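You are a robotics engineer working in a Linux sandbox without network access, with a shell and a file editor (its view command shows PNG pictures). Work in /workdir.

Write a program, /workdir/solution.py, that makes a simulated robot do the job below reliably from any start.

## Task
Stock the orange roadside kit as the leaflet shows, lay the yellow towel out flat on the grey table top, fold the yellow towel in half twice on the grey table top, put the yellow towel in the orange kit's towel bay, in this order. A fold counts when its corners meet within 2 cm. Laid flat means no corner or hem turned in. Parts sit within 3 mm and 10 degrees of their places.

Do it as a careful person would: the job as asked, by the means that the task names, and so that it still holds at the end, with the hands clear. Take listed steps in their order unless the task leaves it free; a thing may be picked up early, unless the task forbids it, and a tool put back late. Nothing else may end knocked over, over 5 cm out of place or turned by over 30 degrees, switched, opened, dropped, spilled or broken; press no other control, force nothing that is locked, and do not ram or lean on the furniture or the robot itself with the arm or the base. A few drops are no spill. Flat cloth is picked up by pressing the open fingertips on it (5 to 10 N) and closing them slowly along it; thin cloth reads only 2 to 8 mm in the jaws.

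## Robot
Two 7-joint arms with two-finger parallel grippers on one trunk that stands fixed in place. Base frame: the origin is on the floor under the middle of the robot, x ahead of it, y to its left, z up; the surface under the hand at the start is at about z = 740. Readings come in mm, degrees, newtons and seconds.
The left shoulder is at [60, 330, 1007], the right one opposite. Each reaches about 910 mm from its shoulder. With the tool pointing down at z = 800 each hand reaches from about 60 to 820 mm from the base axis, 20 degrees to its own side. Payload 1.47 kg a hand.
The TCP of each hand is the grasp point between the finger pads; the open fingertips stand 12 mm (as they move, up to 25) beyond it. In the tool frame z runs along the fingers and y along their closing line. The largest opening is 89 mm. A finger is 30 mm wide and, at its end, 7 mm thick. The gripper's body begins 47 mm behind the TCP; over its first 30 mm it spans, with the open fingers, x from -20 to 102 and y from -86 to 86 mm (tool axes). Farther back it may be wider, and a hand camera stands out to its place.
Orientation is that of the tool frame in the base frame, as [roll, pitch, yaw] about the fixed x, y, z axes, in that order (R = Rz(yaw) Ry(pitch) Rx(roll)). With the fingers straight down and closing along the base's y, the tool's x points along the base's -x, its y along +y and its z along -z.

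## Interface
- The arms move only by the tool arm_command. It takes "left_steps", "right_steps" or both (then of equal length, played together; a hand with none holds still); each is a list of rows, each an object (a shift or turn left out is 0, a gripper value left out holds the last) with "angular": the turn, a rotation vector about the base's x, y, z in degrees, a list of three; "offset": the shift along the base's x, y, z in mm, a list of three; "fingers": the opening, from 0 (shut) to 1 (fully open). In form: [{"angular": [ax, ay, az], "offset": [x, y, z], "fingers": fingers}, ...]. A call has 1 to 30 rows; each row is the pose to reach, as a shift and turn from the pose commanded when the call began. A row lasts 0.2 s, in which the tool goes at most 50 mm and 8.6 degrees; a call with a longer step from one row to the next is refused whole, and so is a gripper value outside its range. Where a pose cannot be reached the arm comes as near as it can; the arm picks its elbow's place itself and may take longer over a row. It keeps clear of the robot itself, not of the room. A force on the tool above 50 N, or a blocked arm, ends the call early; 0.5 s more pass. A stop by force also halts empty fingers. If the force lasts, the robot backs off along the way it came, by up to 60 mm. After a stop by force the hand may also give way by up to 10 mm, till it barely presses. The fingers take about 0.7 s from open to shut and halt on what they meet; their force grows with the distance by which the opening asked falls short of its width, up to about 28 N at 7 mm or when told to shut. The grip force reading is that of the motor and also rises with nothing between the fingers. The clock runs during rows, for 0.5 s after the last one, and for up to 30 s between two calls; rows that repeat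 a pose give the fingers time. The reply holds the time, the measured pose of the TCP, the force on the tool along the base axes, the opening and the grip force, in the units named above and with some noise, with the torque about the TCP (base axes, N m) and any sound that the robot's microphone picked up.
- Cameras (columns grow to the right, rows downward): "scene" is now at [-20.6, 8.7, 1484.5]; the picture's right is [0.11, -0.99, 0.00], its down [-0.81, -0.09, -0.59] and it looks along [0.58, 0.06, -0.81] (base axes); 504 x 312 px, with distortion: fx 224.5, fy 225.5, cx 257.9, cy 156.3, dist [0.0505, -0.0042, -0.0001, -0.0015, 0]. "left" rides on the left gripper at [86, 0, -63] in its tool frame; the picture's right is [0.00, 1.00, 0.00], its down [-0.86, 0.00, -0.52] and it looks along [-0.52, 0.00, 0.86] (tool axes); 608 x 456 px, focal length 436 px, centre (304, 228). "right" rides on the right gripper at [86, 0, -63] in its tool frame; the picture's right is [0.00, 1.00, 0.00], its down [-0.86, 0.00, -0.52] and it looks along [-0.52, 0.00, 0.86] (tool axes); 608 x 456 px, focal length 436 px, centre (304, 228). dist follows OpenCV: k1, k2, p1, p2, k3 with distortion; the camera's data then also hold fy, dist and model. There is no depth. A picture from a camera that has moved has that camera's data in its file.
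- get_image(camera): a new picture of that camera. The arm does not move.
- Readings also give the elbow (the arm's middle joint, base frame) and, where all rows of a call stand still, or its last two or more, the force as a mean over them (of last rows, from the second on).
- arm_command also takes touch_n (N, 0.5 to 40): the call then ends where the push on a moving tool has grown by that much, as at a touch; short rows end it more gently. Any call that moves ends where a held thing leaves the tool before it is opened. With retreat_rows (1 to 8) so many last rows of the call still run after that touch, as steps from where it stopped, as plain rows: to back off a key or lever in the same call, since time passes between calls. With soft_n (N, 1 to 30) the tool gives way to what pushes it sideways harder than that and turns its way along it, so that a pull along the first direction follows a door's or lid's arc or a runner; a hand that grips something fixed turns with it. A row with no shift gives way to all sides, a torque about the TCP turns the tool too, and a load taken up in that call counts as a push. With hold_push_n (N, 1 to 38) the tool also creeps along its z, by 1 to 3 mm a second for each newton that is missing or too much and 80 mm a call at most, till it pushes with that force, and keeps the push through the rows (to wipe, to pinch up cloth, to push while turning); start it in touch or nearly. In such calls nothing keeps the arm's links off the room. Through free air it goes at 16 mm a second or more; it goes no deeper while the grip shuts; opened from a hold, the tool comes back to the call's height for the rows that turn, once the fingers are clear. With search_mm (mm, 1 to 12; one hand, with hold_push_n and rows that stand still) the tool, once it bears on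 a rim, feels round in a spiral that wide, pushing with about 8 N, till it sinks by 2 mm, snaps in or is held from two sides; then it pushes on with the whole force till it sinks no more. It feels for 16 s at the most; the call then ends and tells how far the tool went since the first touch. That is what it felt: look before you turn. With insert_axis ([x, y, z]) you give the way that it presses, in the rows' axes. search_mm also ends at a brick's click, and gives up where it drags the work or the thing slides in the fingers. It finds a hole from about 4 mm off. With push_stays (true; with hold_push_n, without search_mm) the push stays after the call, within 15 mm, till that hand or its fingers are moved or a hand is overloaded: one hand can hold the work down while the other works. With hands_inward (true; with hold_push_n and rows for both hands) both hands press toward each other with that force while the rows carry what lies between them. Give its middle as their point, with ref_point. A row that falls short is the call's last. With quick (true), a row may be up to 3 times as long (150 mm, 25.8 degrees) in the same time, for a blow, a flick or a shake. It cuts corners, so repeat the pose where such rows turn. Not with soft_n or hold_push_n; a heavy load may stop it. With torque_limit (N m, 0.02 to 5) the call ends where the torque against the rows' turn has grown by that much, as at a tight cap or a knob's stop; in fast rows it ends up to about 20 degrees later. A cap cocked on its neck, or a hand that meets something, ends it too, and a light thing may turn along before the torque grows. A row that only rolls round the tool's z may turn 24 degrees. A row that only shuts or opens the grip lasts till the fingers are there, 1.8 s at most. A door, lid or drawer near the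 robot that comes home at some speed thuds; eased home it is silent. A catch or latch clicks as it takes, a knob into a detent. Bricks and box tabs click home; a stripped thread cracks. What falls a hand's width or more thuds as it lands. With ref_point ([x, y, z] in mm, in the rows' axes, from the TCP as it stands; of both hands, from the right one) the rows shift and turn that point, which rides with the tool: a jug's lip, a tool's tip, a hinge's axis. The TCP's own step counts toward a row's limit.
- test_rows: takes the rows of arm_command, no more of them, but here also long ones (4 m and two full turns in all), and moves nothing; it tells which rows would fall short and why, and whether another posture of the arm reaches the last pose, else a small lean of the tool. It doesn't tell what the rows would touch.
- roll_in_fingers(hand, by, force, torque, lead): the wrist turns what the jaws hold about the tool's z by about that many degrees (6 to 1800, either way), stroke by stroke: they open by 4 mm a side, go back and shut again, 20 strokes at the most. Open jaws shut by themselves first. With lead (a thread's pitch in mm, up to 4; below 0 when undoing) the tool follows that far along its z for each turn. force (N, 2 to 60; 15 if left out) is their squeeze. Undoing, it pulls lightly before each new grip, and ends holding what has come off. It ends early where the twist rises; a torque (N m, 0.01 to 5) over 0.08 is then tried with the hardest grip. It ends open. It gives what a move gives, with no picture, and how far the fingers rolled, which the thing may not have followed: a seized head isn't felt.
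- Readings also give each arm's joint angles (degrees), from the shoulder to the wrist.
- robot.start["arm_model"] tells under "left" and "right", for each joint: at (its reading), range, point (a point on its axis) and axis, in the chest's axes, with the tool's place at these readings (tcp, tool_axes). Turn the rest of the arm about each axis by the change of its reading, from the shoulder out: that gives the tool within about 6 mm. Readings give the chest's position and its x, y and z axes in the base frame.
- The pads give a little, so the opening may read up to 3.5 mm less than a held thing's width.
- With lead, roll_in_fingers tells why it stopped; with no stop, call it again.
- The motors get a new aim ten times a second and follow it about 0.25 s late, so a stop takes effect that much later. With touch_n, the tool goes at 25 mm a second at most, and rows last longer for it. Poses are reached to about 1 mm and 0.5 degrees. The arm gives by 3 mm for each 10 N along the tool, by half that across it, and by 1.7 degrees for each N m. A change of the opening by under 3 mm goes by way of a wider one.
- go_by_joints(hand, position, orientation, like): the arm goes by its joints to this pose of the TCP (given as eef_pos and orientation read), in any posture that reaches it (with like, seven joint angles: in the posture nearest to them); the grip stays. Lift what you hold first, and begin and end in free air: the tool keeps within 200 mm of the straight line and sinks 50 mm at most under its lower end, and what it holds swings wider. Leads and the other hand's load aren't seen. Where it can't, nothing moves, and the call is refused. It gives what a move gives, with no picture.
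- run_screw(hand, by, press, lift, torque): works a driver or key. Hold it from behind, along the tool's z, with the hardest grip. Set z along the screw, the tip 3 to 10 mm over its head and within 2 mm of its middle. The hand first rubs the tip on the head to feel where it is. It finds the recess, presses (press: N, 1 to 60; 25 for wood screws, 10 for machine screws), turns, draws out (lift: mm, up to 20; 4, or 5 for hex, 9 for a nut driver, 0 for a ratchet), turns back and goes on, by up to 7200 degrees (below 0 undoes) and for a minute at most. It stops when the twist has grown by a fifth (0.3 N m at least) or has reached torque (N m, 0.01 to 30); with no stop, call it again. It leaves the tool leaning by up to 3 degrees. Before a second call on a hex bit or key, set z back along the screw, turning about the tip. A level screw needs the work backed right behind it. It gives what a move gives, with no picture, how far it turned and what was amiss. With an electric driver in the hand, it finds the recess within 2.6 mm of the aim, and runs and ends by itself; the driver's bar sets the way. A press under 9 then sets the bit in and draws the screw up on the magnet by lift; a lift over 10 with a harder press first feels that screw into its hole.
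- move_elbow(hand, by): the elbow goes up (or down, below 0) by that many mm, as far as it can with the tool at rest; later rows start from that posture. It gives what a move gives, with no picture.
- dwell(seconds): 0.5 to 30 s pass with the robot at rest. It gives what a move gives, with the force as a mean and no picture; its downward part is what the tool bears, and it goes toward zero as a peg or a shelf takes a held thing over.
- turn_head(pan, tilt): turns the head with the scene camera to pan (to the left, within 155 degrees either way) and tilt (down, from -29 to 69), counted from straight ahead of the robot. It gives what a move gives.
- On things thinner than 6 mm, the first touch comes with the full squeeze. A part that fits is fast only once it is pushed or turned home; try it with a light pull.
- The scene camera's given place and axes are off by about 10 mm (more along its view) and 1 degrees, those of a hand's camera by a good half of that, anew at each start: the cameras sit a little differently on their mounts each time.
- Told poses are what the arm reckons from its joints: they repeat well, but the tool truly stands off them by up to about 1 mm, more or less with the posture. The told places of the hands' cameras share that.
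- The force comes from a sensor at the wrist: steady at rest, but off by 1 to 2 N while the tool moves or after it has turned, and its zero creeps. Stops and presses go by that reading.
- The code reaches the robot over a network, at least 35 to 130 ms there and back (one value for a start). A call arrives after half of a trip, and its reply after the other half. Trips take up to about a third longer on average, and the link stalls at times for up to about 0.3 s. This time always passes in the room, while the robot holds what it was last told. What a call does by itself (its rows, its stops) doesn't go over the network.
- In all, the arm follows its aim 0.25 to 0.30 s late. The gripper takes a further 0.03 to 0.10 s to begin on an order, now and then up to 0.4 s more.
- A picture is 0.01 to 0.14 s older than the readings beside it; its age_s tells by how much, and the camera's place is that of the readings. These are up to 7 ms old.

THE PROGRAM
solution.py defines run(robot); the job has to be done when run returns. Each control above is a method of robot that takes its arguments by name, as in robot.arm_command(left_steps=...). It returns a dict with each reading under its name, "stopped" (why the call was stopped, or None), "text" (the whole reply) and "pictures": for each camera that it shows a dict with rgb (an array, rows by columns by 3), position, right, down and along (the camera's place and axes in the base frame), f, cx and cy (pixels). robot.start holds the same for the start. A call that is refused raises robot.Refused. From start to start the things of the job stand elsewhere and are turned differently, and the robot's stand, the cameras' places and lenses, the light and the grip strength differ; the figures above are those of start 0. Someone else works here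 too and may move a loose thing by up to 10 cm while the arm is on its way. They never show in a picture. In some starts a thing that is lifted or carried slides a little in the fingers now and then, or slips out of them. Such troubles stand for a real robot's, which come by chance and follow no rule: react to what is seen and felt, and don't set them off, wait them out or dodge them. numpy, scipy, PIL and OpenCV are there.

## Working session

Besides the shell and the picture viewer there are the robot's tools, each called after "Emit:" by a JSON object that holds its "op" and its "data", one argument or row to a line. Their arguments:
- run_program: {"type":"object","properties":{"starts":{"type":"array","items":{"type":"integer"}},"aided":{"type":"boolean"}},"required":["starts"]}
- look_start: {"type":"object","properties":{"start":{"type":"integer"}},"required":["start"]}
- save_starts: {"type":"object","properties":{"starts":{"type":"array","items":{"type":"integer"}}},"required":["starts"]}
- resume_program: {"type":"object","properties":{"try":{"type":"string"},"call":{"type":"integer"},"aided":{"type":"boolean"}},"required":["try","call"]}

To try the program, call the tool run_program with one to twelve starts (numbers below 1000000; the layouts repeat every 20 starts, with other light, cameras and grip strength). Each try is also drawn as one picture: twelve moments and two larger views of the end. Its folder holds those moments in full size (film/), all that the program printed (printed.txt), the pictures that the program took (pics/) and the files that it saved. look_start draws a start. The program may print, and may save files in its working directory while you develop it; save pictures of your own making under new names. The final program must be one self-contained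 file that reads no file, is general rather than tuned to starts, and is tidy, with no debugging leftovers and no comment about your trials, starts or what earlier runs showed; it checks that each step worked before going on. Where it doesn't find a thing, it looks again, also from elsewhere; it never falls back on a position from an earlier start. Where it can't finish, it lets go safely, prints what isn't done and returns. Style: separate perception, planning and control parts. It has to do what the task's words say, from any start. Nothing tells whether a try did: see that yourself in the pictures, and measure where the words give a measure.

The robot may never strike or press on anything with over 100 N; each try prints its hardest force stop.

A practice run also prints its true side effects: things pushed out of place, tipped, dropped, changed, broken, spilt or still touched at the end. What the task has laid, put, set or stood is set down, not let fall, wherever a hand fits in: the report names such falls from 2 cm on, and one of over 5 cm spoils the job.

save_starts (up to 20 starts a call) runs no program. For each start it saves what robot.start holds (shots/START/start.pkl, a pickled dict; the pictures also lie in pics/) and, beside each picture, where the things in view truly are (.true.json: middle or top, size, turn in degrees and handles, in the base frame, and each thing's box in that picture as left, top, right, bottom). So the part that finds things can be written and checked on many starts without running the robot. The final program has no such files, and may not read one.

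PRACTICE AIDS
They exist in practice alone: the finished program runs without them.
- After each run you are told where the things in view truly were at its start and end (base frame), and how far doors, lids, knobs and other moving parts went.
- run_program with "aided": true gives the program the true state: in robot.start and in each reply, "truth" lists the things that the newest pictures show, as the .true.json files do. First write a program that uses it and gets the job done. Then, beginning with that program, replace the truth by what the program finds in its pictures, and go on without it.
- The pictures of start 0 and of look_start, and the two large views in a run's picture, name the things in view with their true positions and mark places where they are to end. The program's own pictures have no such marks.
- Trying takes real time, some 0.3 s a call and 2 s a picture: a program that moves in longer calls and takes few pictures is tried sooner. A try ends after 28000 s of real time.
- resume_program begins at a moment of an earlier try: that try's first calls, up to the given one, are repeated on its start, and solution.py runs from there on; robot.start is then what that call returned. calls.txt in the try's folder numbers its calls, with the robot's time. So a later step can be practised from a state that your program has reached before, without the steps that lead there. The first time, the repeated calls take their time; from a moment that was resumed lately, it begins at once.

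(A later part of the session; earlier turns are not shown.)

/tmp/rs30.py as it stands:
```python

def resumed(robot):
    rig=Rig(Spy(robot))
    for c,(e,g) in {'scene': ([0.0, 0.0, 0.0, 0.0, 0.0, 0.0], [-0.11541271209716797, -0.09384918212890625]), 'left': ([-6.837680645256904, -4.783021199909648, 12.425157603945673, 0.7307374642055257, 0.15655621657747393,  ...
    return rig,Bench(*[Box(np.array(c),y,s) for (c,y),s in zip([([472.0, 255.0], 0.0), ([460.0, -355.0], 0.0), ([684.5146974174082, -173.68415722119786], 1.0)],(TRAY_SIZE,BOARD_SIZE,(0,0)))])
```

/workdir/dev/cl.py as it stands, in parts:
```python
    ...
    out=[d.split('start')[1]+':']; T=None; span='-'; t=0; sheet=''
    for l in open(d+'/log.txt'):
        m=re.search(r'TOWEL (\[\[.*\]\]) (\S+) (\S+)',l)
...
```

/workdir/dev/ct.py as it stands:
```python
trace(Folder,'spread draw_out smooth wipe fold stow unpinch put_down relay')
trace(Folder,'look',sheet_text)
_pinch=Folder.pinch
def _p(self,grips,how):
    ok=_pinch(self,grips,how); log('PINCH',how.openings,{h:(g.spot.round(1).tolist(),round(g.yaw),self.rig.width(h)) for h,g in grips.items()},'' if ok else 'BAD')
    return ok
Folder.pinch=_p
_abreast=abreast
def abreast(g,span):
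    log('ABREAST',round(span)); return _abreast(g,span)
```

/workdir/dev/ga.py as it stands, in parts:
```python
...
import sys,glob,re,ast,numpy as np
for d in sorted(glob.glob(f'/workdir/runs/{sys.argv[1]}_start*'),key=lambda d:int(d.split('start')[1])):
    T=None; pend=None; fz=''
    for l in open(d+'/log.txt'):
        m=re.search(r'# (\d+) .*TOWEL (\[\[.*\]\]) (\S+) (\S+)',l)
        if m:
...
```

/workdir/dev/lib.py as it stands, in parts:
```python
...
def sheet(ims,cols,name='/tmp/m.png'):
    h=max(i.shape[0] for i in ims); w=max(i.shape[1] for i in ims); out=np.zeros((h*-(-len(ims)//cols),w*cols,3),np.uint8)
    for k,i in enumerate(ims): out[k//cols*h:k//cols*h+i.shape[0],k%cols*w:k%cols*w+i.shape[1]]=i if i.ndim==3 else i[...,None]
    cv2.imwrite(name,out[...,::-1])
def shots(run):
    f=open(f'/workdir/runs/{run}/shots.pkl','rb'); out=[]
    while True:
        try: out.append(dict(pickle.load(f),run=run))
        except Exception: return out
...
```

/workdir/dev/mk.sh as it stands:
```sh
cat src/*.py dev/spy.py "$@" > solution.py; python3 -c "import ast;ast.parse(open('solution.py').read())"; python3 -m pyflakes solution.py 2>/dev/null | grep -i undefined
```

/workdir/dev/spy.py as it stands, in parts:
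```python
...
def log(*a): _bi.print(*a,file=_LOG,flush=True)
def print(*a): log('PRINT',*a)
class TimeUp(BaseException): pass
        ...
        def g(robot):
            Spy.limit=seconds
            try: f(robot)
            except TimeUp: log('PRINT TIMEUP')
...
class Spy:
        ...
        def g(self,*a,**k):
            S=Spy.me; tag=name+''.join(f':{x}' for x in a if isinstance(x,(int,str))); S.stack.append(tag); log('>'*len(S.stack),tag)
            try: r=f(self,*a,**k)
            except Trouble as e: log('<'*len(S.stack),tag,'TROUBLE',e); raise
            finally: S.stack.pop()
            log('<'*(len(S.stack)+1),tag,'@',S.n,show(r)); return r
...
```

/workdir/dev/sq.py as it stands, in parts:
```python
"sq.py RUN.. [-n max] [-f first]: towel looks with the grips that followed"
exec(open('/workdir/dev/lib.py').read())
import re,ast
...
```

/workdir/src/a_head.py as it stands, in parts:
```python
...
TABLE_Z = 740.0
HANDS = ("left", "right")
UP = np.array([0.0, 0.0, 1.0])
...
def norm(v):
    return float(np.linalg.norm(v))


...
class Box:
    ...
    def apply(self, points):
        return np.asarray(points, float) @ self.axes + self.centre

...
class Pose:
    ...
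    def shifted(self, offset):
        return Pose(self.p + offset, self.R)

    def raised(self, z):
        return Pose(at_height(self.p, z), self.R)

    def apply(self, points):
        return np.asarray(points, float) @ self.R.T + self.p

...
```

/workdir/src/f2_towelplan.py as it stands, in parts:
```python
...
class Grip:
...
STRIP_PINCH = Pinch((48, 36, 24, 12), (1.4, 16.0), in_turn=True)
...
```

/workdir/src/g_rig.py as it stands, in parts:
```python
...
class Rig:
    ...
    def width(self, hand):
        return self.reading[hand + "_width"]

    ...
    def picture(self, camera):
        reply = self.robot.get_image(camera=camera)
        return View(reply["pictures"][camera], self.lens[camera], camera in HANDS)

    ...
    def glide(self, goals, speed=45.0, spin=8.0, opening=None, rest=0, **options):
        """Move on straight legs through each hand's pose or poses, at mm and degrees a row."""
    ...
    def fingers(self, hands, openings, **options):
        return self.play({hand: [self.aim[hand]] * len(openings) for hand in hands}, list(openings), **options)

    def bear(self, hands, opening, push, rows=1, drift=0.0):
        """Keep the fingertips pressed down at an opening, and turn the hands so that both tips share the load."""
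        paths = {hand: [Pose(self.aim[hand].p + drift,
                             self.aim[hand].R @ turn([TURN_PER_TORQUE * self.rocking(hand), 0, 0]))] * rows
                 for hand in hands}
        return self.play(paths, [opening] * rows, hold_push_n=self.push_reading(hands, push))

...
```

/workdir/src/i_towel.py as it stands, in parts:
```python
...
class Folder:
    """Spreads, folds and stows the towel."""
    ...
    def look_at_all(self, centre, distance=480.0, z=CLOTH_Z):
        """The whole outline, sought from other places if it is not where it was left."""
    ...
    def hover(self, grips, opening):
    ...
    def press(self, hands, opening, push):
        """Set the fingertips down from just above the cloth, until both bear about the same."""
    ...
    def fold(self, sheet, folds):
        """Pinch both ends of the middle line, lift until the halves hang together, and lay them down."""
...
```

Emit:
{"op": "run_program", "data": {
  "starts": [6,26,46,66,10,30,50,70,15,35,55,75],
  "aided": true
}}

```text
start 6: the program ran to its end; ended at 322 s after 194 calls; force stops 0; side effects: none; picture: runs/049_start6/film.png
truly, at the start (base frame, mm): green grease pot middle [456.0, -196.0, 767.0], turned 120.0 degrees; red tape roll middle [792.0, -237.0, 749.0], turned 77.0 degrees; spare wheel bearing middle [727.0, -320.0, 750.0], turned -34.0 degrees; yellow paste bottle middle [445.0, -412.0, 774.0], turned 178.0 degrees; gold wheel nut middle [516.0, -391.0, 755.0], turned 69.0 degrees; gold wheel nut middle [371.0, -321.0, 764.0], turned -61.0 degrees; gold wheel nut middle [675.0, -130.0, 755.0], turned 51.0 degrees; blue penlight middle [690.0, -398.0, 778.0], turned 30.0 degrees; yellow towel middle [468.0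, 3.0, 755.0], its own corners [[546.0, 80.0, 741.0], [539.0, -78.0, 741.0], [451.0, -109.0, 741.0], [393.0, 37.0, 742.0]], 37% lying open; grey table top top [670.0, 45.0, 740.0], turned -90.0 degrees; orange kit's towel bay top [457.0, 355.0, 744.0], turned -90.0 degrees; orange kit tray middle [522.0, 355.0, 750.0], turned -90.0 degrees; roadside kit leaflet middle [841.0, 95.0, 873.0], turned -89.0 degrees
truly, at the end (base frame, mm): green grease pot middle [456.0, -196.0, 767.0], turned 120.0 degrees; red tape roll middle [792.0, -237.0, 749.0], turned 77.0 degrees; spare wheel bearing middle [727.0, -320.0, 750.0], turned -34.0 degrees; yellow paste bottle middle [445.0, -412.0, 774.0], turned 178.0 degrees; gold wheel nut middle [516.0, -391.0, 755.0], turned 69.0 degrees; gold wheel nut middle [371.0, -321.0, 764.0], turned -61.0 degrees; gold wheel nut middle [675.0, -130.0, 755.0], turned 51.0 degrees; blue penlight middle [690.0, -398.0, 778.0], turned 30.0 degrees; yellow towel middle [446.0, 351.0, 748.0], its own corners [[377.0, 281.0, 746.0], [375.0, 283.0, 745.0], [377.0, 282.0, 749.0], [378.0, 280.0, 747.0]], 25% lying open; grey table top top [670.0, 45.0, 740.0], turned -90.0 degrees; orange kit's towel bay top [457.0, 355.0, 744.0], turned -90.0 degrees; orange kit tray middle [522.0, 355.0, 750.0], turned -90.0 degrees; spares board middle [510.0, -255.0, 744.0], turned -90.0 degrees

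start 26: the program ran to its end; ended at 331 s after 195 calls; force stops 0; side effects: none; picture: runs/049_start26/film.png
truly, at the start (base frame, mm): green grease pot middle [456.0, -196.0, 767.0], turned 120.0 degrees; red tape roll middle [792.0, -237.0, 749.0], turned 77.0 degrees; spare wheel bearing middle [727.0, -320.0, 750.0], turned -34.0 degrees; yellow paste bottle middle [445.0, -412.0, 774.0], turned 178.0 degrees; gold wheel nut middle [516.0, -391.0, 755.0], turned 69.0 degrees; gold wheel nut middle [371.0, -321.0, 764.0], turned -61.0 degrees; gold wheel nut middle [675.0, -130.0, 755.0], turned 51.0 degrees; blue penlight middle [690.0, -398.0, 778.0], turned 30.0 degrees; yellow towel middle [468.0, 3.0, 755.0], its own corners [[546.0, 80.0, 741.0], [539.0, -78.0, 741.0], [451.0, -109.0, 741.0], [393.0, 37.0, 742.0]], 37% lying open; grey table top top [670.0, 45.0, 740.0], turned -90.0 degrees; orange kit's towel bay top [457.0, 355.0, 744.0], turned -90.0 degrees; spares board middle [510.0, -255.0, 744.0], turned -90.0 degrees; orange kit tray middle [522.0, 355.0, 750.0], turned -90.0 degrees
truly, at the end (base frame, mm): green grease pot middle [456.0, -196.0, 767.0], turned 120.0 degrees; red tape roll middle [792.0, -237.0, 749.0], turned 77.0 degrees; spare wheel bearing middle [727.0, -320.0, 750.0], turned -34.0 degrees; yellow paste bottle middle [445.0, -412.0, 774.0], turned 178.0 degrees; gold wheel nut middle [516.0, -391.0, 755.0], turned 69.0 degrees; gold wheel nut middle [371.0, -321.0, 764.0], turned -61.0 degrees; gold wheel nut middle [675.0, -130.0, 755.0], turned 51.0 degrees; blue penlight middle [690.0, -398.0, 778.0], turned 30.0 degrees; yellow towel middle [534.0, -45.0, 747.0], its own corners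 [[425.0, -76.0, 741.0], [425.0, -60.0, 741.0], [502.0, -127.0, 741.0], [523.0, -145.0, 741.0]], 31% lying open; grey table top top [670.0, 45.0, 740.0], turned -90.0 degrees; orange kit's towel bay top [457.0, 355.0, 744.0], turned -90.0 degrees; spares board middle [510.0, -255.0, 744.0], turned -90.0 degrees; roadside kit leaflet middle [841.0, 95.0, 873.0], turned -89.0 degrees; orange kit tray middle [522.0, 355.0, 750.0], turned -90.0 degrees

start 46: the program ran to its end; ended at 330 s after 188 calls; force stops 0; side effects: rk towel is still touched; picture: runs/049_start46/film.png
truly, at the start (base frame, mm): green grease pot middle [456.0, -196.0, 767.0], turned 120.0 degrees; red tape roll middle [792.0, -237.0, 749.0], turned 77.0 degrees; spare wheel bearing middle [727.0, -320.0, 750.0], turned -34.0 degrees; yellow paste bottle middle [445.0, -412.0, 774.0], turned 178.0 degrees; gold wheel nut middle [516.0, -391.0, 755.0], turned 69.0 degrees; gold wheel nut middle [371.0, -321.0, 764.0], turned -61.0 degrees; gold wheel nut middle [675.0, -130.0, 755.0], turned 51.0 degrees; blue penlight middle [690.0, -398.0, 778.0], turned 30.0 degrees; yellow towel middle [468.0, 3.0, 755.0], its own corners [[546.0, 80.0, 741.0], [539.0, -78.0, 741.0], [451.0, -109.0, 741.0], [393.0, 37.0, 742.0]], 37% lying open; grey table top top [670.0, 45.0, 740.0], turned -90.0 degrees; orange kit's towel bay top [457.0, 355.0, 744.0], turned -90.0 degrees; spares board middle [510.0, -255.0, 744.0], turned -90.0 degrees; orange kit tray middle [522.0, 355.0, 750.0], turned -90.0 degrees
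truly, at the end (base frame, mm): green grease pot middle [456.0, -196.0, 767.0], turned 120.0 degrees; spare wheel bearing middle [727.0, -320.0, 750.0], turned -34.0 degrees; yellow paste bottle middle [445.0, -412.0, 774.0], turned 178.0 degrees; gold wheel nut middle [516.0, -391.0, 755.0], turned 69.0 degrees; gold wheel nut middle [371.0, -321.0, 764.0], turned -61.0 degrees; gold wheel nut middle [675.0, -130.0, 755.0], turned 51.0 degrees; yellow towel middle [428.0, -1.0, 745.0], its own corners [[363.0, -74.0, 741.0], [356.0, -59.0, 741.0], [364.0, -73.0, 745.0], [369.0, -80.0, 741.0]], 27% lying open; grey table top top [670.0, 45.0, 740.0], turned -90.0 degrees; orange kit's towel bay top [457.0, 355.0, 744.0], turned -90.0 degrees; spares board middle [510.0, -255.0, 744.0], turned -90.0 degrees; orange kit tray middle [522.0, 355.0, 750.0], turned -90.0 degrees; roadside kit leaflet middle [841.0, 95.0, 873.0], turned -89.0 degrees

start 66: the program ran to its end; ended at 311 s after 189 calls; force stops 0; side effects: none; picture: runs/049_start66/film.png
truly, at the start (base frame, mm): green grease pot middle [456.0, -196.0, 767.0], turned 120.0 degrees; red tape roll middle [792.0, -237.0, 749.0], turned 77.0 degrees; spare wheel bearing middle [727.0, -320.0, 750.0], turned -34.0 degrees; yellow paste bottle middle [445.0, -412.0, 774.0], turned 178.0 degrees; gold wheel nut middle [516.0, -391.0, 755.0], turned 69.0 degrees; gold wheel nut middle [371.0, -321.0, 764.0], turned -61.0 degrees; gold wheel nut middle [675.0, -130.0, 755.0], turned 51.0 degrees; blue penlight middle [690.0, -398.0, 778.0], turned 30.0 degrees; yellow towel middle [468.0, 3.0, 755.0], its own corners [[546.0, 80.0, 741.0], [539.0, -78.0, 741.0], [451.0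, -109.0, 741.0], [393.0, 37.0, 742.0]], 37% lying open; grey table top top [670.0, 45.0, 740.0], turned -90.0 degrees; orange kit's towel bay top [457.0, 355.0, 744.0], turned -90.0 degrees; orange kit tray middle [522.0, 355.0, 750.0], turned -90.0 degrees
truly, at the end (base frame, mm): green grease pot middle [456.0, -196.0, 767.0], turned 120.0 degrees; red tape roll middle [792.0, -237.0, 749.0], turned 77.0 degrees; spare wheel bearing middle [727.0, -320.0, 750.0], turned -34.0 degrees; yellow paste bottle middle [445.0, -412.0, 774.0], turned 178.0 degrees; gold wheel nut middle [516.0, -391.0, 755.0], turned 69.0 degrees; gold wheel nut middle [371.0, -321.0, 764.0], turned -61.0 degrees; gold wheel nut middle [675.0, -130.0, 755.0], turned 51.0 degrees; blue penlight middle [690.0, -398.0, 778.0], turned 30.0 degrees; yellow towel middle [449.0, 349.0, 747.0], its own corners [[380.0, 277.0, 746.0], [380.0, 280.0, 745.0], [380.0, 279.0, 750.0], [381.0, 276.0, 748.0]], 27% lying open; grey table top top [670.0, 45.0, 740.0], turned -90.0 degrees; orange kit's towel bay top [457.0, 355.0, 744.0], turned -90.0 degrees; orange kit tray middle [522.0, 355.0, 750.0], turned -90.0 degrees; spares board middle [510.0, -255.0, 744.0], turned -90.0 degrees

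start 10: the program ran to its end; ended at 331 s after 202 calls; force stops 0; side effects: none; picture: runs/049_start10/film.png
truly, at the start (base frame, mm): green grease pot middle [312.0, -256.0, 764.0], turned -8.0 degrees; red tape roll middle [522.0, -519.0, 749.0], turned 96.0 degrees; spare wheel bearing middle [620.0, -326.0, 756.0], turned -131.0 degrees; yellow paste bottle middle [604.0, -496.0, 774.0], turned 63.0 degrees; gold wheel nut middle [419.0, -475.0, 755.0], turned -121.0 degrees; gold wheel nut middle [431.0, -364.0, 764.0], turned -80.0 degrees; gold wheel nut middle [641.0, -217.0, 755.0], turned -47.0 degrees; blue penlight middle [371.0, -519.0, 778.0], turned 18.0 degrees; yellow towel middle [486.0, -63.0, 754.0], its own corners [[509.0, 43.0, 741.0], [605.0, -84.0, 741.0], [531.0, -170.0, 741.0], [427.0, -82.0, 741.0]], 38% lying open; grey table top top [620.0, -55.0, 740.0], turned -90.0 degrees; orange kit's towel bay top [407.0, 255.0, 744.0], turned -90.0 degrees; spares board middle [460.0, -355.0, 744.0], turned -90.0 degrees; orange kit tray middle [472.0, 255.0, 750.0], turned -90.0 degrees; roadside kit leaflet middle [781.0, -172.0, 873.0], turned -89.0 degrees
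truly, at the end (base frame, mm): green grease pot middle [312.0, -256.0, 764.0], turned -8.0 degrees; spare wheel bearing middle [620.0, -326.0, 756.0], turned -131.0 degrees; gold wheel nut middle [419.0, -475.0, 755.0], turned -121.0 degrees; gold wheel nut middle [431.0, -364.0, 764.0], turned -80.0 degrees; gold wheel nut middle [637.0, -209.0, 755.0], turned -94.0 degrees; blue penlight middle [371.0, -519.0, 778.0], turned 18.0 degrees; yellow towel middle [476.0, -61.0, 741.0], its own corners [[330.0, 86.0, 743.0], [624.0, 87.0, 742.0], [624.0, -207.0, 741.0], [349.0, -188.0, 741.0]], 100% lying open; grey table top top [620.0, -55.0, 740.0], turned -90.0 degrees; orange kit's towel bay top [407.0, 255.0, 744.0], turned -90.0 degrees; spares board middle [460.0, -355.0, 744.0], turned -90.0 degrees; orange kit tray middle [472.0, 255.0, 750.0], turned -90.0 degrees; roadside kit leaflet middle [781.0, -172.0, 873.0], turned -89.0 degrees

start 30: the program ran to its end; ended at 331 s after 197 calls; force stops 0; side effects: rk towel is still touched; picture: runs/049_start30/film.png
truly, at the start (base frame, mm): green grease pot middle [312.0, -256.0, 764.0], turned -8.0 degrees; red tape roll middle [522.0, -519.0, 749.0], turned 96.0 degrees; spare wheel bearing middle [620.0, -326.0, 756.0], turned -131.0 degrees; yellow paste bottle middle [604.0, -496.0, 774.0], turned 63.0 degrees; gold wheel nut middle [419.0, -475.0, 755.0], turned -121.0 degrees; gold wheel nut middle [431.0, -364.0, 764.0], turned -80.0 degrees; gold wheel nut middle [641.0, -217.0, 755.0], turned -47.0 degrees; blue penlight middle [371.0, -519.0, 778.0], turned 18.0 degrees; yellow towel middle [486.0, -63.0, 754.0], its own corners [[509.0, 43.0, 741.0], [605.0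, -84.0, 741.0], [531.0, -170.0, 741.0], [427.0, -82.0, 741.0]], 38% lying open; grey table top top [620.0, -55.0, 740.0], turned -90.0 degrees; orange kit's towel bay top [407.0, 255.0, 744.0], turned -90.0 degrees; orange kit tray middle [472.0, 255.0, 750.0], turned -90.0 degrees; spares board middle [460.0, -355.0, 744.0], turned -90.0 degrees
truly, at the end (base frame, mm): green grease pot middle [312.0, -256.0, 764.0], turned -8.0 degrees; spare wheel bearing middle [620.0, -326.0, 756.0], turned -131.0 degrees; gold wheel nut middle [419.0, -475.0, 755.0], turned -121.0 degrees; gold wheel nut middle [431.0, -364.0, 764.0], turned -80.0 degrees; gold wheel nut middle [641.0, -217.0, 755.0], turned -47.0 degrees; blue penlight middle [371.0, -519.0, 778.0], turned 18.0 degrees; yellow towel middle [373.0, -77.0, 746.0], its own corners [[362.0, 87.0, 741.0], [398.0, -204.0, 741.0], [373.0, -245.0, 741.0], [478.0, 31.0, 741.0]], 44% lying open; grey table top top [620.0, -55.0, 740.0], turned -90.0 degrees; orange kit's towel bay top [407.0, 255.0, 744.0], turned -90.0 degrees; spares board middle [460.0, -355.0, 744.0], turned -90.0 degrees; orange kit tray middle [472.0, 255.0, 750.0], turned -90.0 degrees; roadside kit leaflet middle [781.0, -172.0, 873.0], turned -89.0 degrees

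start 50: the program ran to its end; ended at 332 s after 201 calls; force stops 0; side effects: none; picture: runs/049_start50/film.png
truly, at the start (base frame, mm): green grease pot middle [312.0, -256.0, 764.0], turned -8.0 degrees; red tape roll middle [522.0, -519.0, 749.0], turned 96.0 degrees; spare wheel bearing middle [620.0, -326.0, 756.0], turned -131.0 degrees; yellow paste bottle middle [604.0, -496.0, 774.0], turned 63.0 degrees; gold wheel nut middle [419.0, -475.0, 755.0], turned -121.0 degrees; gold wheel nut middle [431.0, -364.0, 764.0], turned -80.0 degrees; gold wheel nut middle [641.0, -217.0, 755.0], turned -47.0 degrees; blue penlight middle [371.0, -519.0, 778.0], turned 18.0 degrees; yellow towel middle [486.0, -63.0, 754.0], its own corners [[509.0, 43.0, 741.0], [605.0, -84.0, 741.0], [531.0, -170.0, 741.0], [427.0, -82.0, 741.0]], 38% lying open; grey table top top [620.0, -55.0, 740.0], turned -90.0 degrees; orange kit's towel bay top [407.0, 255.0, 744.0], turned -90.0 degrees; spares board middle [460.0, -355.0, 744.0], turned -90.0 degrees; roadside kit leaflet middle [781.0, -172.0, 873.0], turned -89.0 degrees; orange kit tray middle [472.0, 255.0, 750.0], turned -90.0 degrees
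truly, at the end (base frame, mm): green grease pot middle [312.0, -256.0, 764.0], turned -8.0 degrees; red tape roll middle [522.0, -519.0, 749.0], turned 96.0 degrees; spare wheel bearing middle [620.0, -326.0, 756.0], turned -131.0 degrees; yellow paste bottle middle [604.0, -496.0, 774.0], turned 63.0 degrees; gold wheel nut middle [419.0, -475.0, 755.0], turned -121.0 degrees; gold wheel nut middle [431.0, -364.0, 764.0], turned -80.0 degrees; gold wheel nut middle [641.0, -217.0, 755.0], turned -47.0 degrees; blue penlight middle [371.0, -519.0, 778.0], turned 18.0 degrees; yellow towel middle [388.0, -123.0, 749.0], its own corners [[301.0, -161.0, 741.0], [325.0, -232.0, 741.0], [391.0, -218.0, 741.0], [394.0, -144.0, 741.0]], 31% lying open; grey table top top [620.0, -55.0, 740.0], turned -90.0 degrees; orange kit's towel bay top [407.0, 255.0, 744.0], turned -90.0 degrees; spares board middle [460.0, -355.0, 744.0], turned -90.0 degrees

start 70: the program ran to its end; ended at 330 s after 194 calls; force stops 0; side effects: rk towel is still touched; picture: runs/049_start70/film.png
truly, at the start (base frame, mm): green grease pot middle [312.0, -256.0, 764.0], turned -8.0 degrees; red tape roll middle [522.0, -519.0, 749.0], turned 96.0 degrees; spare wheel bearing middle [620.0, -326.0, 756.0], turned -131.0 degrees; yellow paste bottle middle [604.0, -496.0, 774.0], turned 63.0 degrees; gold wheel nut middle [419.0, -475.0, 755.0], turned -121.0 degrees; gold wheel nut middle [431.0, -364.0, 764.0], turned -80.0 degrees; gold wheel nut middle [641.0, -217.0, 755.0], turned -47.0 degrees; blue penlight middle [371.0, -519.0, 778.0], turned 18.0 degrees; yellow towel middle [486.0, -63.0, 754.0], its own corners [[509.0, 43.0, 741.0], [605.0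, -84.0, 741.0], [531.0, -170.0, 741.0], [427.0, -82.0, 741.0]], 38% lying open; grey table top top [620.0, -55.0, 740.0], turned -90.0 degrees; orange kit's towel bay top [407.0, 255.0, 744.0], turned -90.0 degrees; spares board middle [460.0, -355.0, 744.0], turned -90.0 degrees; orange kit tray middle [472.0, 255.0, 750.0], turned -90.0 degrees; roadside kit leaflet middle [781.0, -172.0, 873.0], turned -89.0 degrees
truly, at the end (base frame, mm): green grease pot middle [312.0, -256.0, 764.0], turned -8.0 degrees; red tape roll middle [522.0, -519.0, 749.0], turned 96.0 degrees; spare wheel bearing middle [620.0, -326.0, 756.0], turned -131.0 degrees; yellow paste bottle middle [604.0, -496.0, 774.0], turned 63.0 degrees; gold wheel nut middle [419.0, -475.0, 755.0], turned -121.0 degrees; gold wheel nut middle [431.0, -364.0, 764.0], turned -80.0 degrees; gold wheel nut middle [641.0, -217.0, 755.0], turned -47.0 degrees; blue penlight middle [371.0, -519.0, 778.0], turned 18.0 degrees; yellow towel middle [518.0, 28.0, 747.0], its own corners [[425.0, -2.0, 742.0], [429.0, -7.0, 743.0], [473.0, -61.0, 742.0], [490.0, -35.0, 741.0]], 26% lying open; grey table top top [620.0, -55.0, 740.0], turned -90.0 degrees; orange kit's towel bay top [407.0, 255.0, 744.0], turned -90.0 degrees; orange kit tray middle [472.0, 255.0, 750.0], turned -90.0 degrees; roadside kit leaflet middle [781.0, -172.0, 873.0], turned -89.0 degrees; spares board middle [460.0, -355.0, 744.0], turned -90.0 degrees

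start 15: the program ran to its end; ended at 332 s after 189 calls; force stops 0; side effects: rk towel is still touched; picture: runs/049_start15/film.png
truly, at the start (base frame, mm): green grease pot middle [728.0, -286.0, 758.0], turned 99.0 degrees; red tape roll middle [436.0, -338.0, 758.0], turned 113.0 degrees; spare wheel bearing middle [600.0, -206.0, 750.0], turned -63.0 degrees; yellow paste bottle middle [257.0, -499.0, 774.0], turned -3.0 degrees; gold wheel nut middle [327.0, -320.0, 764.0], turned 64.0 degrees; gold wheel nut middle [317.0, -477.0, 755.0], turned 76.0 degrees; gold wheel nut middle [218.0, -292.0, 750.0], turned 104.0 degrees; blue penlight middle [432.0, -247.0, 787.0], turned -47.0 degrees; yellow towel middle [436.0, -56.0, 754.0], its own corners [[478.0, 52.0, 741.0], [542.0, -93.0, 741.0], [471.0, -147.0, 741.0], [361.0, -81.0, 741.0]], 37% lying open; grey table top top [570.0, -55.0, 740.0], turned -90.0 degrees; orange kit's towel bay top [357.0, 255.0, 744.0], turned -90.0 degrees; spares board middle [397.0, -319.0, 744.0], turned -97.0 degrees; orange kit tray middle [422.0, 255.0, 750.0], turned -90.0 degrees; roadside kit leaflet middle [762.0, -8.0, 873.0], turned -93.0 degrees
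truly, at the end (base frame, mm): green grease pot middle [728.0, -286.0, 758.0], turned 99.0 degrees; red tape roll middle [436.0, -338.0, 758.0], turned 113.0 degrees; spare wheel bearing middle [600.0, -206.0, 750.0], turned -63.0 degrees; yellow paste bottle middle [257.0, -499.0, 774.0], turned -3.0 degrees; gold wheel nut middle [327.0, -320.0, 764.0], turned 64.0 degrees; gold wheel nut middle [317.0, -477.0, 755.0], turned 76.0 degrees; gold wheel nut middle [218.0, -292.0, 750.0], turned 104.0 degrees; blue penlight middle [432.0, -247.0, 787.0], turned -47.0 degrees; yellow towel middle [330.0, 35.0, 753.0], its own corners [[243.0, 10.0, 745.0], [235.0, 26.0, 742.0], [303.0, -58.0, 765.0], [329.0, -21.0, 741.0]], 26% lying open; grey table top top [570.0, -55.0, 740.0], turned -90.0 degrees; orange kit's towel bay top [357.0, 255.0, 744.0], turned -90.0 degrees; orange kit tray middle [422.0, 255.0, 750.0], turned -90.0 degrees; spares board middle [397.0, -319.0, 744.0], turned -97.0 degrees

start 35: the program ran to its end; ended at 332 s after 185 calls; force stops 0; side effects: rk towel is still touched; picture: runs/049_start35/film.png
truly, at the start (base frame, mm): green grease pot middle [728.0, -286.0, 758.0], turned 99.0 degrees; red tape roll middle [436.0, -338.0, 758.0], turned 113.0 degrees; spare wheel bearing middle [600.0, -206.0, 750.0], turned -63.0 degrees; gold wheel nut middle [327.0, -320.0, 764.0], turned 64.0 degrees; gold wheel nut middle [218.0, -292.0, 750.0], turned 104.0 degrees; blue penlight middle [432.0, -247.0, 787.0], turned -47.0 degrees; yellow towel middle [436.0, -56.0, 754.0], its own corners [[478.0, 51.0, 741.0], [542.0, -93.0, 741.0], [471.0, -147.0, 741.0], [361.0, -81.0, 741.0]], 37% lying open;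 grey table top top [570.0, -55.0, 740.0], turned -90.0 degrees; orange kit's towel bay top [357.0, 255.0, 744.0], turned -90.0 degrees; spares board middle [396.0, -319.0, 744.0], turned -97.0 degrees; orange kit tray middle [422.0, 255.0, 750.0], turned -90.0 degrees; roadside kit leaflet middle [762.0, -8.0, 873.0], turned -93.0 degrees
truly, at the end (base frame, mm): green grease pot middle [728.0, -286.0, 758.0], turned 99.0 degrees; red tape roll middle [436.0, -338.0, 758.0], turned 113.0 degrees; spare wheel bearing middle [600.0, -206.0, 750.0], turned -63.0 degrees; yellow paste bottle middle [256.0, -499.0, 774.0], turned -3.0 degrees; gold wheel nut middle [327.0, -320.0, 764.0], turned 64.0 degrees; gold wheel nut middle [317.0, -477.0, 755.0], turned 76.0 degrees; gold wheel nut middle [218.0, -292.0, 750.0], turned 104.0 degrees; blue penlight middle [432.0, -247.0, 787.0], turned -47.0 degrees; yellow towel middle [338.0, -83.0, 745.0], its own corners [[256.0, -141.0, 741.0], [263.0, -146.0, 741.0], [314.0, -181.0, 742.0], [314.0, -177.0, 741.0]], 30% lying open; grey table top top [570.0, -55.0, 740.0], turned -90.0 degrees; orange kit's towel bay top [357.0, 255.0, 744.0], turned -90.0 degrees; orange kit tray middle [422.0, 255.0, 750.0], turned -90.0 degrees; spares board middle [396.0, -319.0, 744.0], turned -97.0 degrees

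start 55: the program ran to its end; ended at 332 s after 197 calls; force stops 0; side effects: none; picture: runs/049_start55/film.png
truly, at the start (base frame, mm): green grease pot middle [728.0, -286.0, 758.0], turned 99.0 degrees; red tape roll middle [436.0, -338.0, 758.0], turned 113.0 degrees; spare wheel bearing middle [600.0, -206.0, 750.0], turned -63.0 degrees; yellow paste bottle middle [257.0, -499.0, 774.0], turned -3.0 degrees; gold wheel nut middle [327.0, -320.0, 764.0], turned 64.0 degrees; gold wheel nut middle [317.0, -477.0, 755.0], turned 76.0 degrees; gold wheel nut middle [218.0, -292.0, 750.0], turned 104.0 degrees; blue penlight middle [432.0, -247.0, 787.0], turned -47.0 degrees; yellow towel middle [436.0, -56.0, 754.0], its own corners [[478.0, 52.0, 741.0], [542.0, -93.0, 741.0], [471.0, -147.0, 741.0], [361.0, -81.0, 741.0]], 37% lying open; grey table top top [570.0, -55.0, 740.0], turned -90.0 degrees; orange kit's towel bay top [357.0, 255.0, 744.0], turned -90.0 degrees; orange kit tray middle [422.0, 255.0, 750.0], turned -90.0 degrees; roadside kit leaflet middle [762.0, -8.0, 873.0], turned -93.0 degrees; spares board middle [397.0, -319.0, 744.0], turned -97.0 degrees
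truly, at the end (base frame, mm): green grease pot middle [728.0, -286.0, 758.0], turned 99.0 degrees; red tape roll middle [436.0, -338.0, 758.0], turned 113.0 degrees; spare wheel bearing middle [600.0, -206.0, 750.0], turned -63.0 degrees; yellow paste bottle middle [257.0, -499.0, 774.0], turned -3.0 degrees; gold wheel nut middle [327.0, -320.0, 764.0], turned 64.0 degrees; gold wheel nut middle [317.0, -477.0, 755.0], turned 76.0 degrees; gold wheel nut middle [218.0, -292.0, 750.0], turned 104.0 degrees; blue penlight middle [432.0, -247.0, 787.0], turned -47.0 degrees; yellow towel middle [342.0, -81.0, 747.0], its own corners [[262.0, -141.0, 741.0], [268.0, -145.0, 741.0], [330.0, -178.0, 748.0], [335.0, -118.0, 741.0]], 29% lying open; grey table top top [570.0, -55.0, 740.0], turned -90.0 degrees; orange kit's towel bay top [357.0, 255.0, 744.0], turned -90.0 degrees; spares board middle [397.0, -319.0, 744.0], turned -97.0 degrees; orange kit tray middle [422.0, 255.0, 750.0], turned -90.0 degrees

start 75: the program ran to its end; ended at 332 s after 205 calls; force stops 0; side effects: none; picture: runs/049_start75/film.png
truly, at the start (base frame, mm): green grease pot middle [728.0, -286.0, 758.0], turned 99.0 degrees; red tape roll middle [436.0, -338.0, 758.0], turned 113.0 degrees; spare wheel bearing middle [600.0, -206.0, 750.0], turned -63.0 degrees; yellow paste bottle middle [257.0, -499.0, 774.0], turned -3.0 degrees; gold wheel nut middle [327.0, -320.0, 764.0], turned 64.0 degrees; gold wheel nut middle [317.0, -477.0, 755.0], turned 76.0 degrees; gold wheel nut middle [218.0, -292.0, 750.0], turned 104.0 degrees; blue penlight middle [432.0, -247.0, 787.0], turned -47.0 degrees; yellow towel middle [436.0, -56.0, 754.0], its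 own corners [[478.0, 52.0, 741.0], [542.0, -93.0, 741.0], [471.0, -147.0, 741.0], [361.0, -81.0, 741.0]], 37% lying open; grey table top top [570.0, -55.0, 740.0], turned -90.0 degrees; orange kit's towel bay top [357.0, 255.0, 744.0], turned -90.0 degrees; spares board middle [397.0, -319.0, 744.0], turned -97.0 degrees; orange kit tray middle [422.0, 255.0, 750.0], turned -90.0 degrees; roadside kit leaflet middle [762.0, -8.0, 873.0], turned -93.0 degrees
truly, at the end (base frame, mm): green grease pot middle [728.0, -286.0, 758.0], turned 99.0 degrees; red tape roll middle [436.0, -338.0, 758.0], turned 113.0 degrees; spare wheel bearing middle [600.0, -206.0, 750.0], turned -63.0 degrees; yellow paste bottle middle [257.0, -499.0, 774.0], turned -3.0 degrees; gold wheel nut middle [327.0, -320.0, 764.0], turned 64.0 degrees; gold wheel nut middle [317.0, -477.0, 755.0], turned 76.0 degrees; gold wheel nut middle [218.0, -292.0, 750.0], turned 104.0 degrees; blue penlight middle [432.0, -247.0, 787.0], turned -47.0 degrees; yellow towel middle [331.0, -73.0, 744.0], its own corners [[264.0, -149.0, 743.0], [270.0, -145.0, 741.0], [265.0, -140.0, 741.0], [263.0, -146.0, 745.0]], 26% lying open; grey table top top [570.0, -55.0, 740.0], turned -90.0 degrees; orange kit's towel bay top [357.0, 255.0, 744.0], turned -90.0 degrees; orange kit tray middle [422.0, 255.0, 750.0], turned -90.0 degrees; roadside kit leaflet middle [762.0, -8.0, 873.0], turned -93.0 degrees; spares board middle [397.0, -319.0, 744.0], turned -97.0 degrees
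```

```bash
cd /workdir; cat > dev/f2.py <<'EOF'
"f2.py NNN: fold-2 outcomes"
import sys,glob,re,ast,numpy as np,itertools
for d in sorted(glob.glob(f'/workdir/runs/{sys.argv[1]}_start*'),key=lambda d:int(d.split('start')[1])):
    on=False; s=d.split('start')[1]; var=''
    for l in open(d+'/log.txt'):
        if l.startswith('VARIANT'): var=l[8:].strip()
        m=re.search(r'# (\d+) .*TOWEL (\[\[.*\]\]) (\S+) (\S+)',l)
        if m: T=np.array(ast.literal_eval(m[2])); n=m[1]
        if l.startswith('> fold:2'): on=True; t=f"{s:>3} [{var}] #{n} f1 {sorted(int(np.linalg.norm((a-b)[:2])) for a,b in itertools.combinations(T,2))[:2]}"; sh=''
        if on and l.startswith('PINCH'): t+=' w'+str([v[2] for v in ast.literal_eval(l[l.index('{'):l.rindex('}')+1]).values()])
        if on and ('leant' in l or 'STOP' in l): t+=' !'+l[-70:].strip()
        if on and 'SHEET' in l: sh=l[l.index('size'):l.index('whole')]
        if on and l.startswith('< fold:2'): on=False; print(t,'-> err',int(max(np.linalg.norm(a-b) for a,b in itertools.combinations(T,2))),(T-T.min(0)).tolist(),sh,'REJ' if 'TROUBLE' in l else '')
EOF
python3 dev/f2.py 049; python3 dev/cl.py 049 | cut -c1-260
```

```text
  6 [16 20] #138 f1 [2, 2] w[4.0, 7.2] -> err 9 [[3, 1, 0], [0, 9, 0], [2, 2, 3], [3, 0, 2]] size[147.2 150.3] share 0.256 over 1.5 gaps[ 3.5  0.5  2.8 -0. ]  
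 15 [24 8] #135 f1 [2, 5] w[3.2, 2.8] -> err 84 [[14, 25, 10], [0, 14, 2], [69, 0, 26], [82, 36, 0]] size[159.7 152. ] share 0.276 over 20.6 gaps[ 9.6 13.5 18.4  1.6]  REJ
 26 [16 20] #137 f1 [3, 5] w[2.4, 3.1] -> err 24 [[5, 3, 1], [0, 18, 0], [14, 6, 4], [17, 0, 1]] size[151.2 150.5] share 0.257 over 4.8 gaps[ 2.6  3.4 19.3  4.3]  REJ
 35 [16 20] #141 f1 [5, 5] w[3.9, 2.7] -> err 70 [[0, 40, 0], [7, 35, 0], [58, 0, 1], [58, 4, 0]] size[150.  167.3] share 0.284 over 13.1 gaps[28.2 11.   9.5  6.2]  REJ
 46 [16 20] #139 f1 [0, 3] w[3.1, 4.1] -> err 24 [[6, 6, 0], [0, 21, 0], [8, 7, 3], [12, 0, 0]] size[150.3 150.9] share 0.257 over 2.5 gaps[ 8.4  0.6 17.4  0.9]  REJ
 50 [24 20] #137 f1 [2, 4] w[3.1, 2.8] -> err 102 [[8, 51, 0], [0, 44, 0], [93, 0, 0], [86, 68, 0]] size[161.5 164.8] share 0.299 over 22.1 gaps[27.  14.1 15.7  2.5]  REJ
 55 [24 8] #163 f1 [3, 6] w[3.6, 2.4] -> err 77 [[0, 37, 0], [6, 33, 0], [68, 0, 7], [73, 60, 0]] size[151.9 165.4] share 0.282 over 15.0 gaps[27.4 11.7  9.7  5.4]  REJ
 66 [24 20] #134 f1 [2, 3] w[3.2, 4.8] -> err 10 [[3, 1, 0], [0, 10, 0], [3, 2, 3], [4, 0, 1]] size[146.9 150.5] share 0.255 over 1.6 gaps[3.  2.2 3.1 2.6]  
 70 [16 20] #137 f1 [3, 4] w[3.6, 3.2] -> err 67 [[9, 32, 4], [0, 31, 4], [60, 0, 1], [62, 43, 0]] size[147.4 158.5] share 0.267 over 14.5 gaps[18.1  8.4  7.5  2.3]  REJ
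6: V16 p52(r2.4) D p52(l2.4,r2.4) S250F p52(l2.4,r2.4) S256 FLAT@118 1.0 p50(l2.8,r3.2) F1 [0,-2][-1,-2] p48(l4.0,r7.2) F2 <10> dx3 dy9 dz3 p44(l4.8) ST <5> dx3 dy3 dz4 321.5s/944
10: V16 p52(r3.3) D p52(l2.2,r3.7) S259F p52(l3.0,r21.1)! S259 STOP#134(stopped in row 2 (righ) p52(l3.0,r21.1)! S259 p52(l4.1,r3.0) S210 p52(l2.2,r3.0) S256 [TIMEUP] 331.4s/949
15: V24 p52(r3.2) D p52(l2.8,r3.2) S250F p52(l3.2,r2.8) S258 FLAT@116 1.0 p50(l2.8,r2.8) F1 [0,5][-1,-2] p48(l3.2,r2.8) F2 <85> dx82 dy36 dz26 [the corners of a fold do not meet] V16 p52(l4.8) [TIMEUP] 331.6s/860
26: V16 p52(r2.8) D p52(l3.1,r2.4) S242F p52(l3.1,r2.8) S256 FLAT@118 1.0 p50(l2.8,r3.1) F1 [-1,-3][-2,-5] p48(l2.4,r3.1) F2 <25> dx17 dy18 dz4 [the corners of a fold do not meet] V24 p52(r7.3) D [TIMEUP] 330.5s/965
30: V16 p52(r2.9) STOP#60(stopped in row 3 (righ) D p52(l2.9,r2.3) S259F p52(l2.3,r3.2) S260 W FLAT@136 0.97 p50(l2.3,r2.9) F1 [-3,12][16,14] [the corners of a fold do not meet] V24 p52(l2.3,r6.8) S263F [TIMEUP] 330.5s/912
35: V16 p52(r3.1) D p52(l2.7,r2.7) S258F p52(l3.1,r3.1) S255 FLAT@120 0.99 p50(l3.1,r3.1) F1 [-3,4][-3,4] p48(l3.9,r2.7) F2 <70> dx58 dy40 dz1 [the corners of a fold do not meet] V24 [TIMEUP] 331.6s/932
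46: V16 p52(r2.9) D p52(l3.1,r3.1) S253F p52(l2.9,r3.1) S263 FLAT@117 1.0 p50(l3.1,r3.1) F1 [0,0][-2,-3] p48(l3.1,r4.1) F2 <24> dx12 dy21 dz3 [the corners of a fold do not meet] V24 [TIMEUP] 330.2s/851
50: V24 p52(r2.8) D p52(l2.8,r2.8) S274F p52(l2.4,r3.1) S257 FLAT@119 1.0 p50(l3.1,r3.1) F1 [-3,3][-1,2] p48(l3.1,r2.8) F2 <103> dx93 dy68 dz0 [the corners of a fold do not meet] V24 p52(r2.4) D [TIMEUP] 331.8s/864
55: V24 p52(r3.1) D p52(l3.1,r2.4) S258F p52(l3.1,r2.9) S260 p52(l3.1,r3.1) S259 FLAT@143 0.99 p50(l2.9,r2.9) F1 [-3,2][0,6] p48(l3.6,r2.4) F2 <78> dx73 dy60 dz7 [the corners of a fold do not meet] [TIMEUP] 332.2s/872
66: V24 p52(r2.4) D p52(l2.9,r2.4) S251F p52(l3.2,r2.4) S257 FLAT@115 1.0 p50(l2.9,r2.9) F1 [-1,-3][-1,-2] p48(l3.2,r4.8) F2 <11> dx4 dy10 dz3 p44(l4.5) ST <5> dx1 dy4 dz5 310.7s/960
70: V16 p52(r2.7) D p52(l3.2,r3.2) S256F p52(l2.7,r2.7) S257 FLAT@117 1.0 p50(l2.7,r2.7) F1 [-2,4][-1,3] p48(l3.6,r3.2) F2 <68> dx62 dy43 dz4 [the corners of a fold do not meet] V24 p52(l4.1) [TIMEUP] 330.3s/942
75: V24 p52(r3.1) STOP#62(stopped in row 3 (righ) D p52(l2.7,r3.1) S246F p52(l3.1,r16.8) S221 p52(l2.7,r2.3) S256 FLAT@154 1.0 p50(l2.7,r2.7) F1 [-3,3][-2,6] p48(l3.6,r4.8) [TIMEUP] 331.7s/933
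```

```bash
cd /workdir; cat > /tmp/v.py <<'EOF'
exec(open('/workdir/dev/lib.py').read())
ims=[]
for s in (6,66,75,46,26,35,70,50,15,55):
    D=[d for d in shots(f'049_start{s}') if d['stack']==['fold:2']]
    for d in D[:3]:
        im=d['pic']['rgb'][190:380,180:430].copy(); cv2.putText(im,f"{s} {d['cam']} {d['n']} w{d['read'][d['cam']+'_width']}",(2,14),0,.5,(255,0,255),1); ims.append(im)
sheet(ims,6)
EOF
python3 /tmp/v.py
```

```text
(no output)
```

View /tmp/m.png

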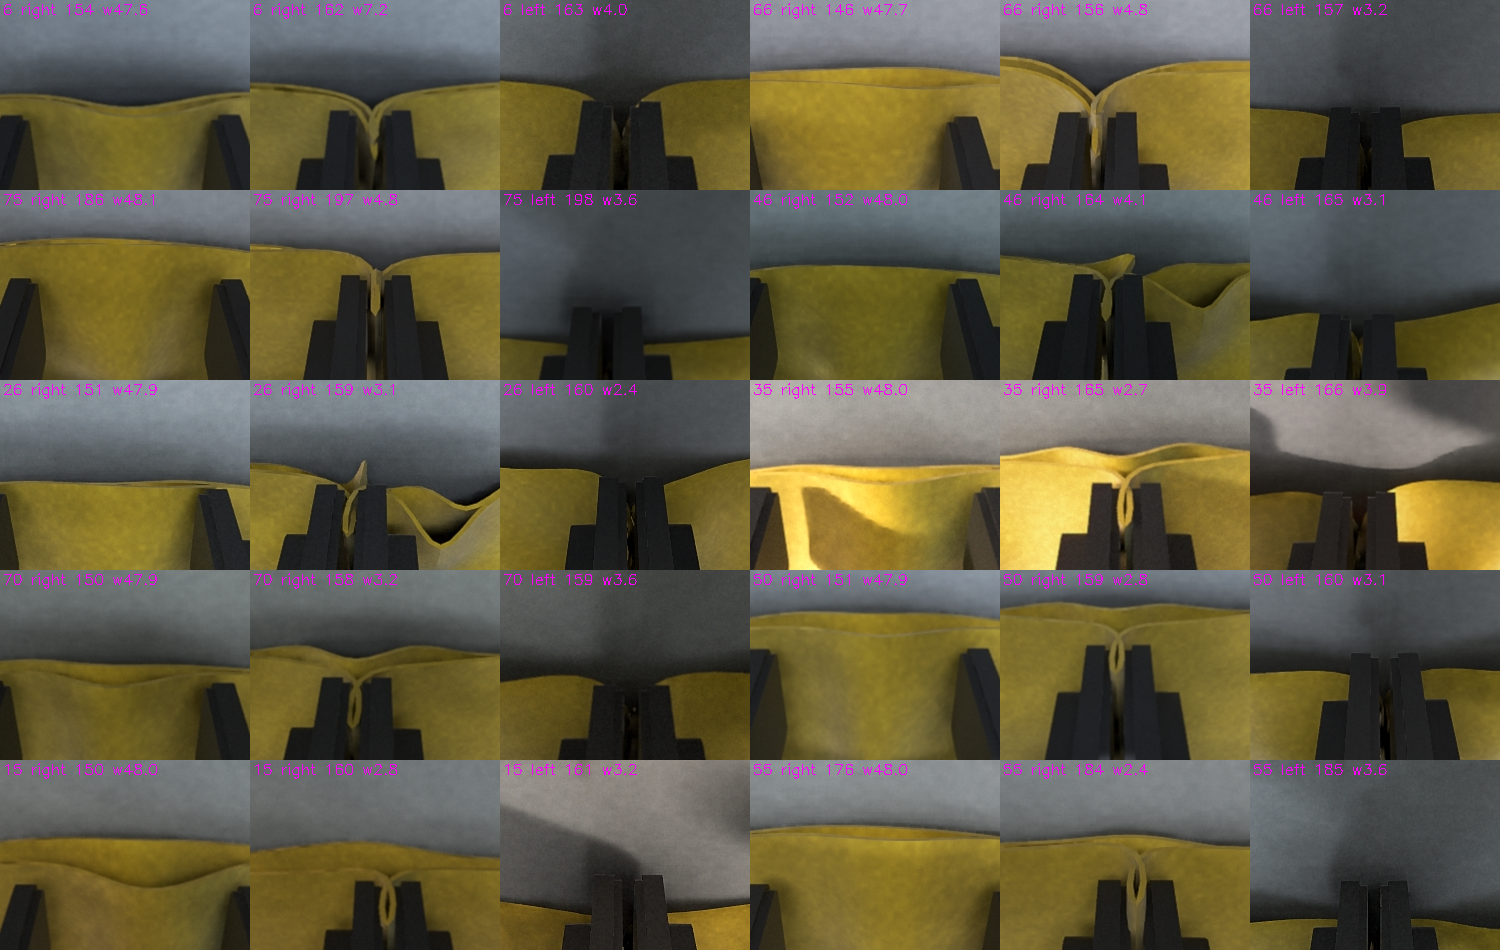

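```bash
cd /workdir && cat > /tmp/e0.py <<'EOF'
def second_fold_grips(box):
    near = NEAR - box.size[0] / 2
    return {"left": Grip(box.apply([near + 125, 0]), box.yaw), "right": Grip(box.apply([near, 0]), box.yaw + 180)}
def two_step(self,grips,how):
    if how is not STRIP_PINCH: return _p(self,grips,how)
    rig=self.rig; self.hover(grips,OPS[0])
    for h in HANDS:
        rig.picture(h)
        self.press([h],OPS[0],10)
        for o in OPS[1:]: rig.bear([h],o,10)
        rig.picture(h)
        rig.glide({h: rig.aim[h].raised(TABLE_Z+25.5+FREE)},rest=1)
        rig.fingers([h],[0])
        rig.glide({h: rig.aim[h].shifted((LIFT if h=='left' else 15)*UP)},speed=10)
        rig.picture(h)
    log('PINCH',how.openings,{h:(g.spot.round(1).tolist(),round(g.yaw),self.rig.width(h)) for h,g in grips.items()})
    return rig.width('right')>3.7 and rig.width('left')>1.4
Folder.pinch=two_step
EOF
cat > /tmp/e.py <<'EOF'
import os
k=os.urandom(1)[0]
NEAR=21; FREE=8; LIFT=20; OPS=[(64,52,39,26),(74,62,49,36)][k%2]
log('VARIANT',OPS)
def run(robot):
    rig,bench=resumed(robot); F=Folder(rig,bench)
    try: F.fold(F.look_at_all(bench.middle,430),2)
    except Trouble as e: print(e)
EOF
sh dev/mk.sh dev/ct.py /tmp/rs30.py /tmp/e0.py /tmp/e.py
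```

```text
(no output)
```

Emit:
{"op": "resume_program", "data": {
  "try": "031_start30",
  "call": 119,
  "aided": true
}}

```text
start 30: the program ran to its end; ended at 278 s after 42 calls; force stops 0; side effects: none; picture: runs/050_start30/film.png
truly, at the start (base frame, mm): green grease pot middle [312.0, -256.0, 764.0], turned -8.0 degrees; red tape roll middle [522.0, -519.0, 749.0], turned 96.0 degrees; spare wheel bearing middle [620.0, -326.0, 756.0], turned -131.0 degrees; yellow paste bottle middle [604.0, -496.0, 774.0], turned 63.0 degrees; gold wheel nut middle [419.0, -475.0, 755.0], turned -121.0 degrees; gold wheel nut middle [431.0, -364.0, 764.0], turned -80.0 degrees; gold wheel nut middle [641.0, -217.0, 755.0], turned -47.0 degrees; blue penlight middle [371.0, -519.0, 778.0], turned 18.0 degrees; yellow towel middle [486.0, -63.0, 754.0], its own corners [[509.0, 43.0, 741.0], [605.0, -84.0, 741.0], [531.0, -170.0, 741.0], [427.0, -82.0, 741.0]], 38% lying open; grey table top top [620.0, -55.0, 740.0], turned -90.0 degrees; orange kit's towel bay top [407.0, 255.0, 744.0], turned -90.0 degrees; orange kit tray middle [472.0, 255.0, 750.0], turned -90.0 degrees; spares board middle [460.0, -355.0, 744.0], turned -90.0 degrees
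truly, at the end (base frame, mm): green grease pot middle [312.0, -256.0, 764.0], turned -8.0 degrees; red tape roll middle [522.0, -519.0, 749.0], turned 96.0 degrees; spare wheel bearing middle [620.0, -326.0, 756.0], turned -131.0 degrees; yellow paste bottle middle [604.0, -496.0, 774.0], turned 63.0 degrees; gold wheel nut middle [419.0, -475.0, 755.0], turned -121.0 degrees; gold wheel nut middle [431.0, -364.0, 764.0], turned -80.0 degrees; gold wheel nut middle [641.0, -217.0, 755.0], turned -47.0 degrees; blue penlight middle [371.0, -519.0, 778.0], turned 18.0 degrees; yellow towel middle [384.0, -26.0, 745.0], its own corners [[334.0, -113.0, 741.0], [314.0, -84.0, 741.0], [318.0, -98.0, 749.0], [319.0, -97.0, 747.0]], 27% lying open; orange kit's towel bay top [407.0, 255.0, 744.0], turned -90.0 degrees; spares board middle [460.0, -355.0, 744.0], turned -90.0 degrees
```

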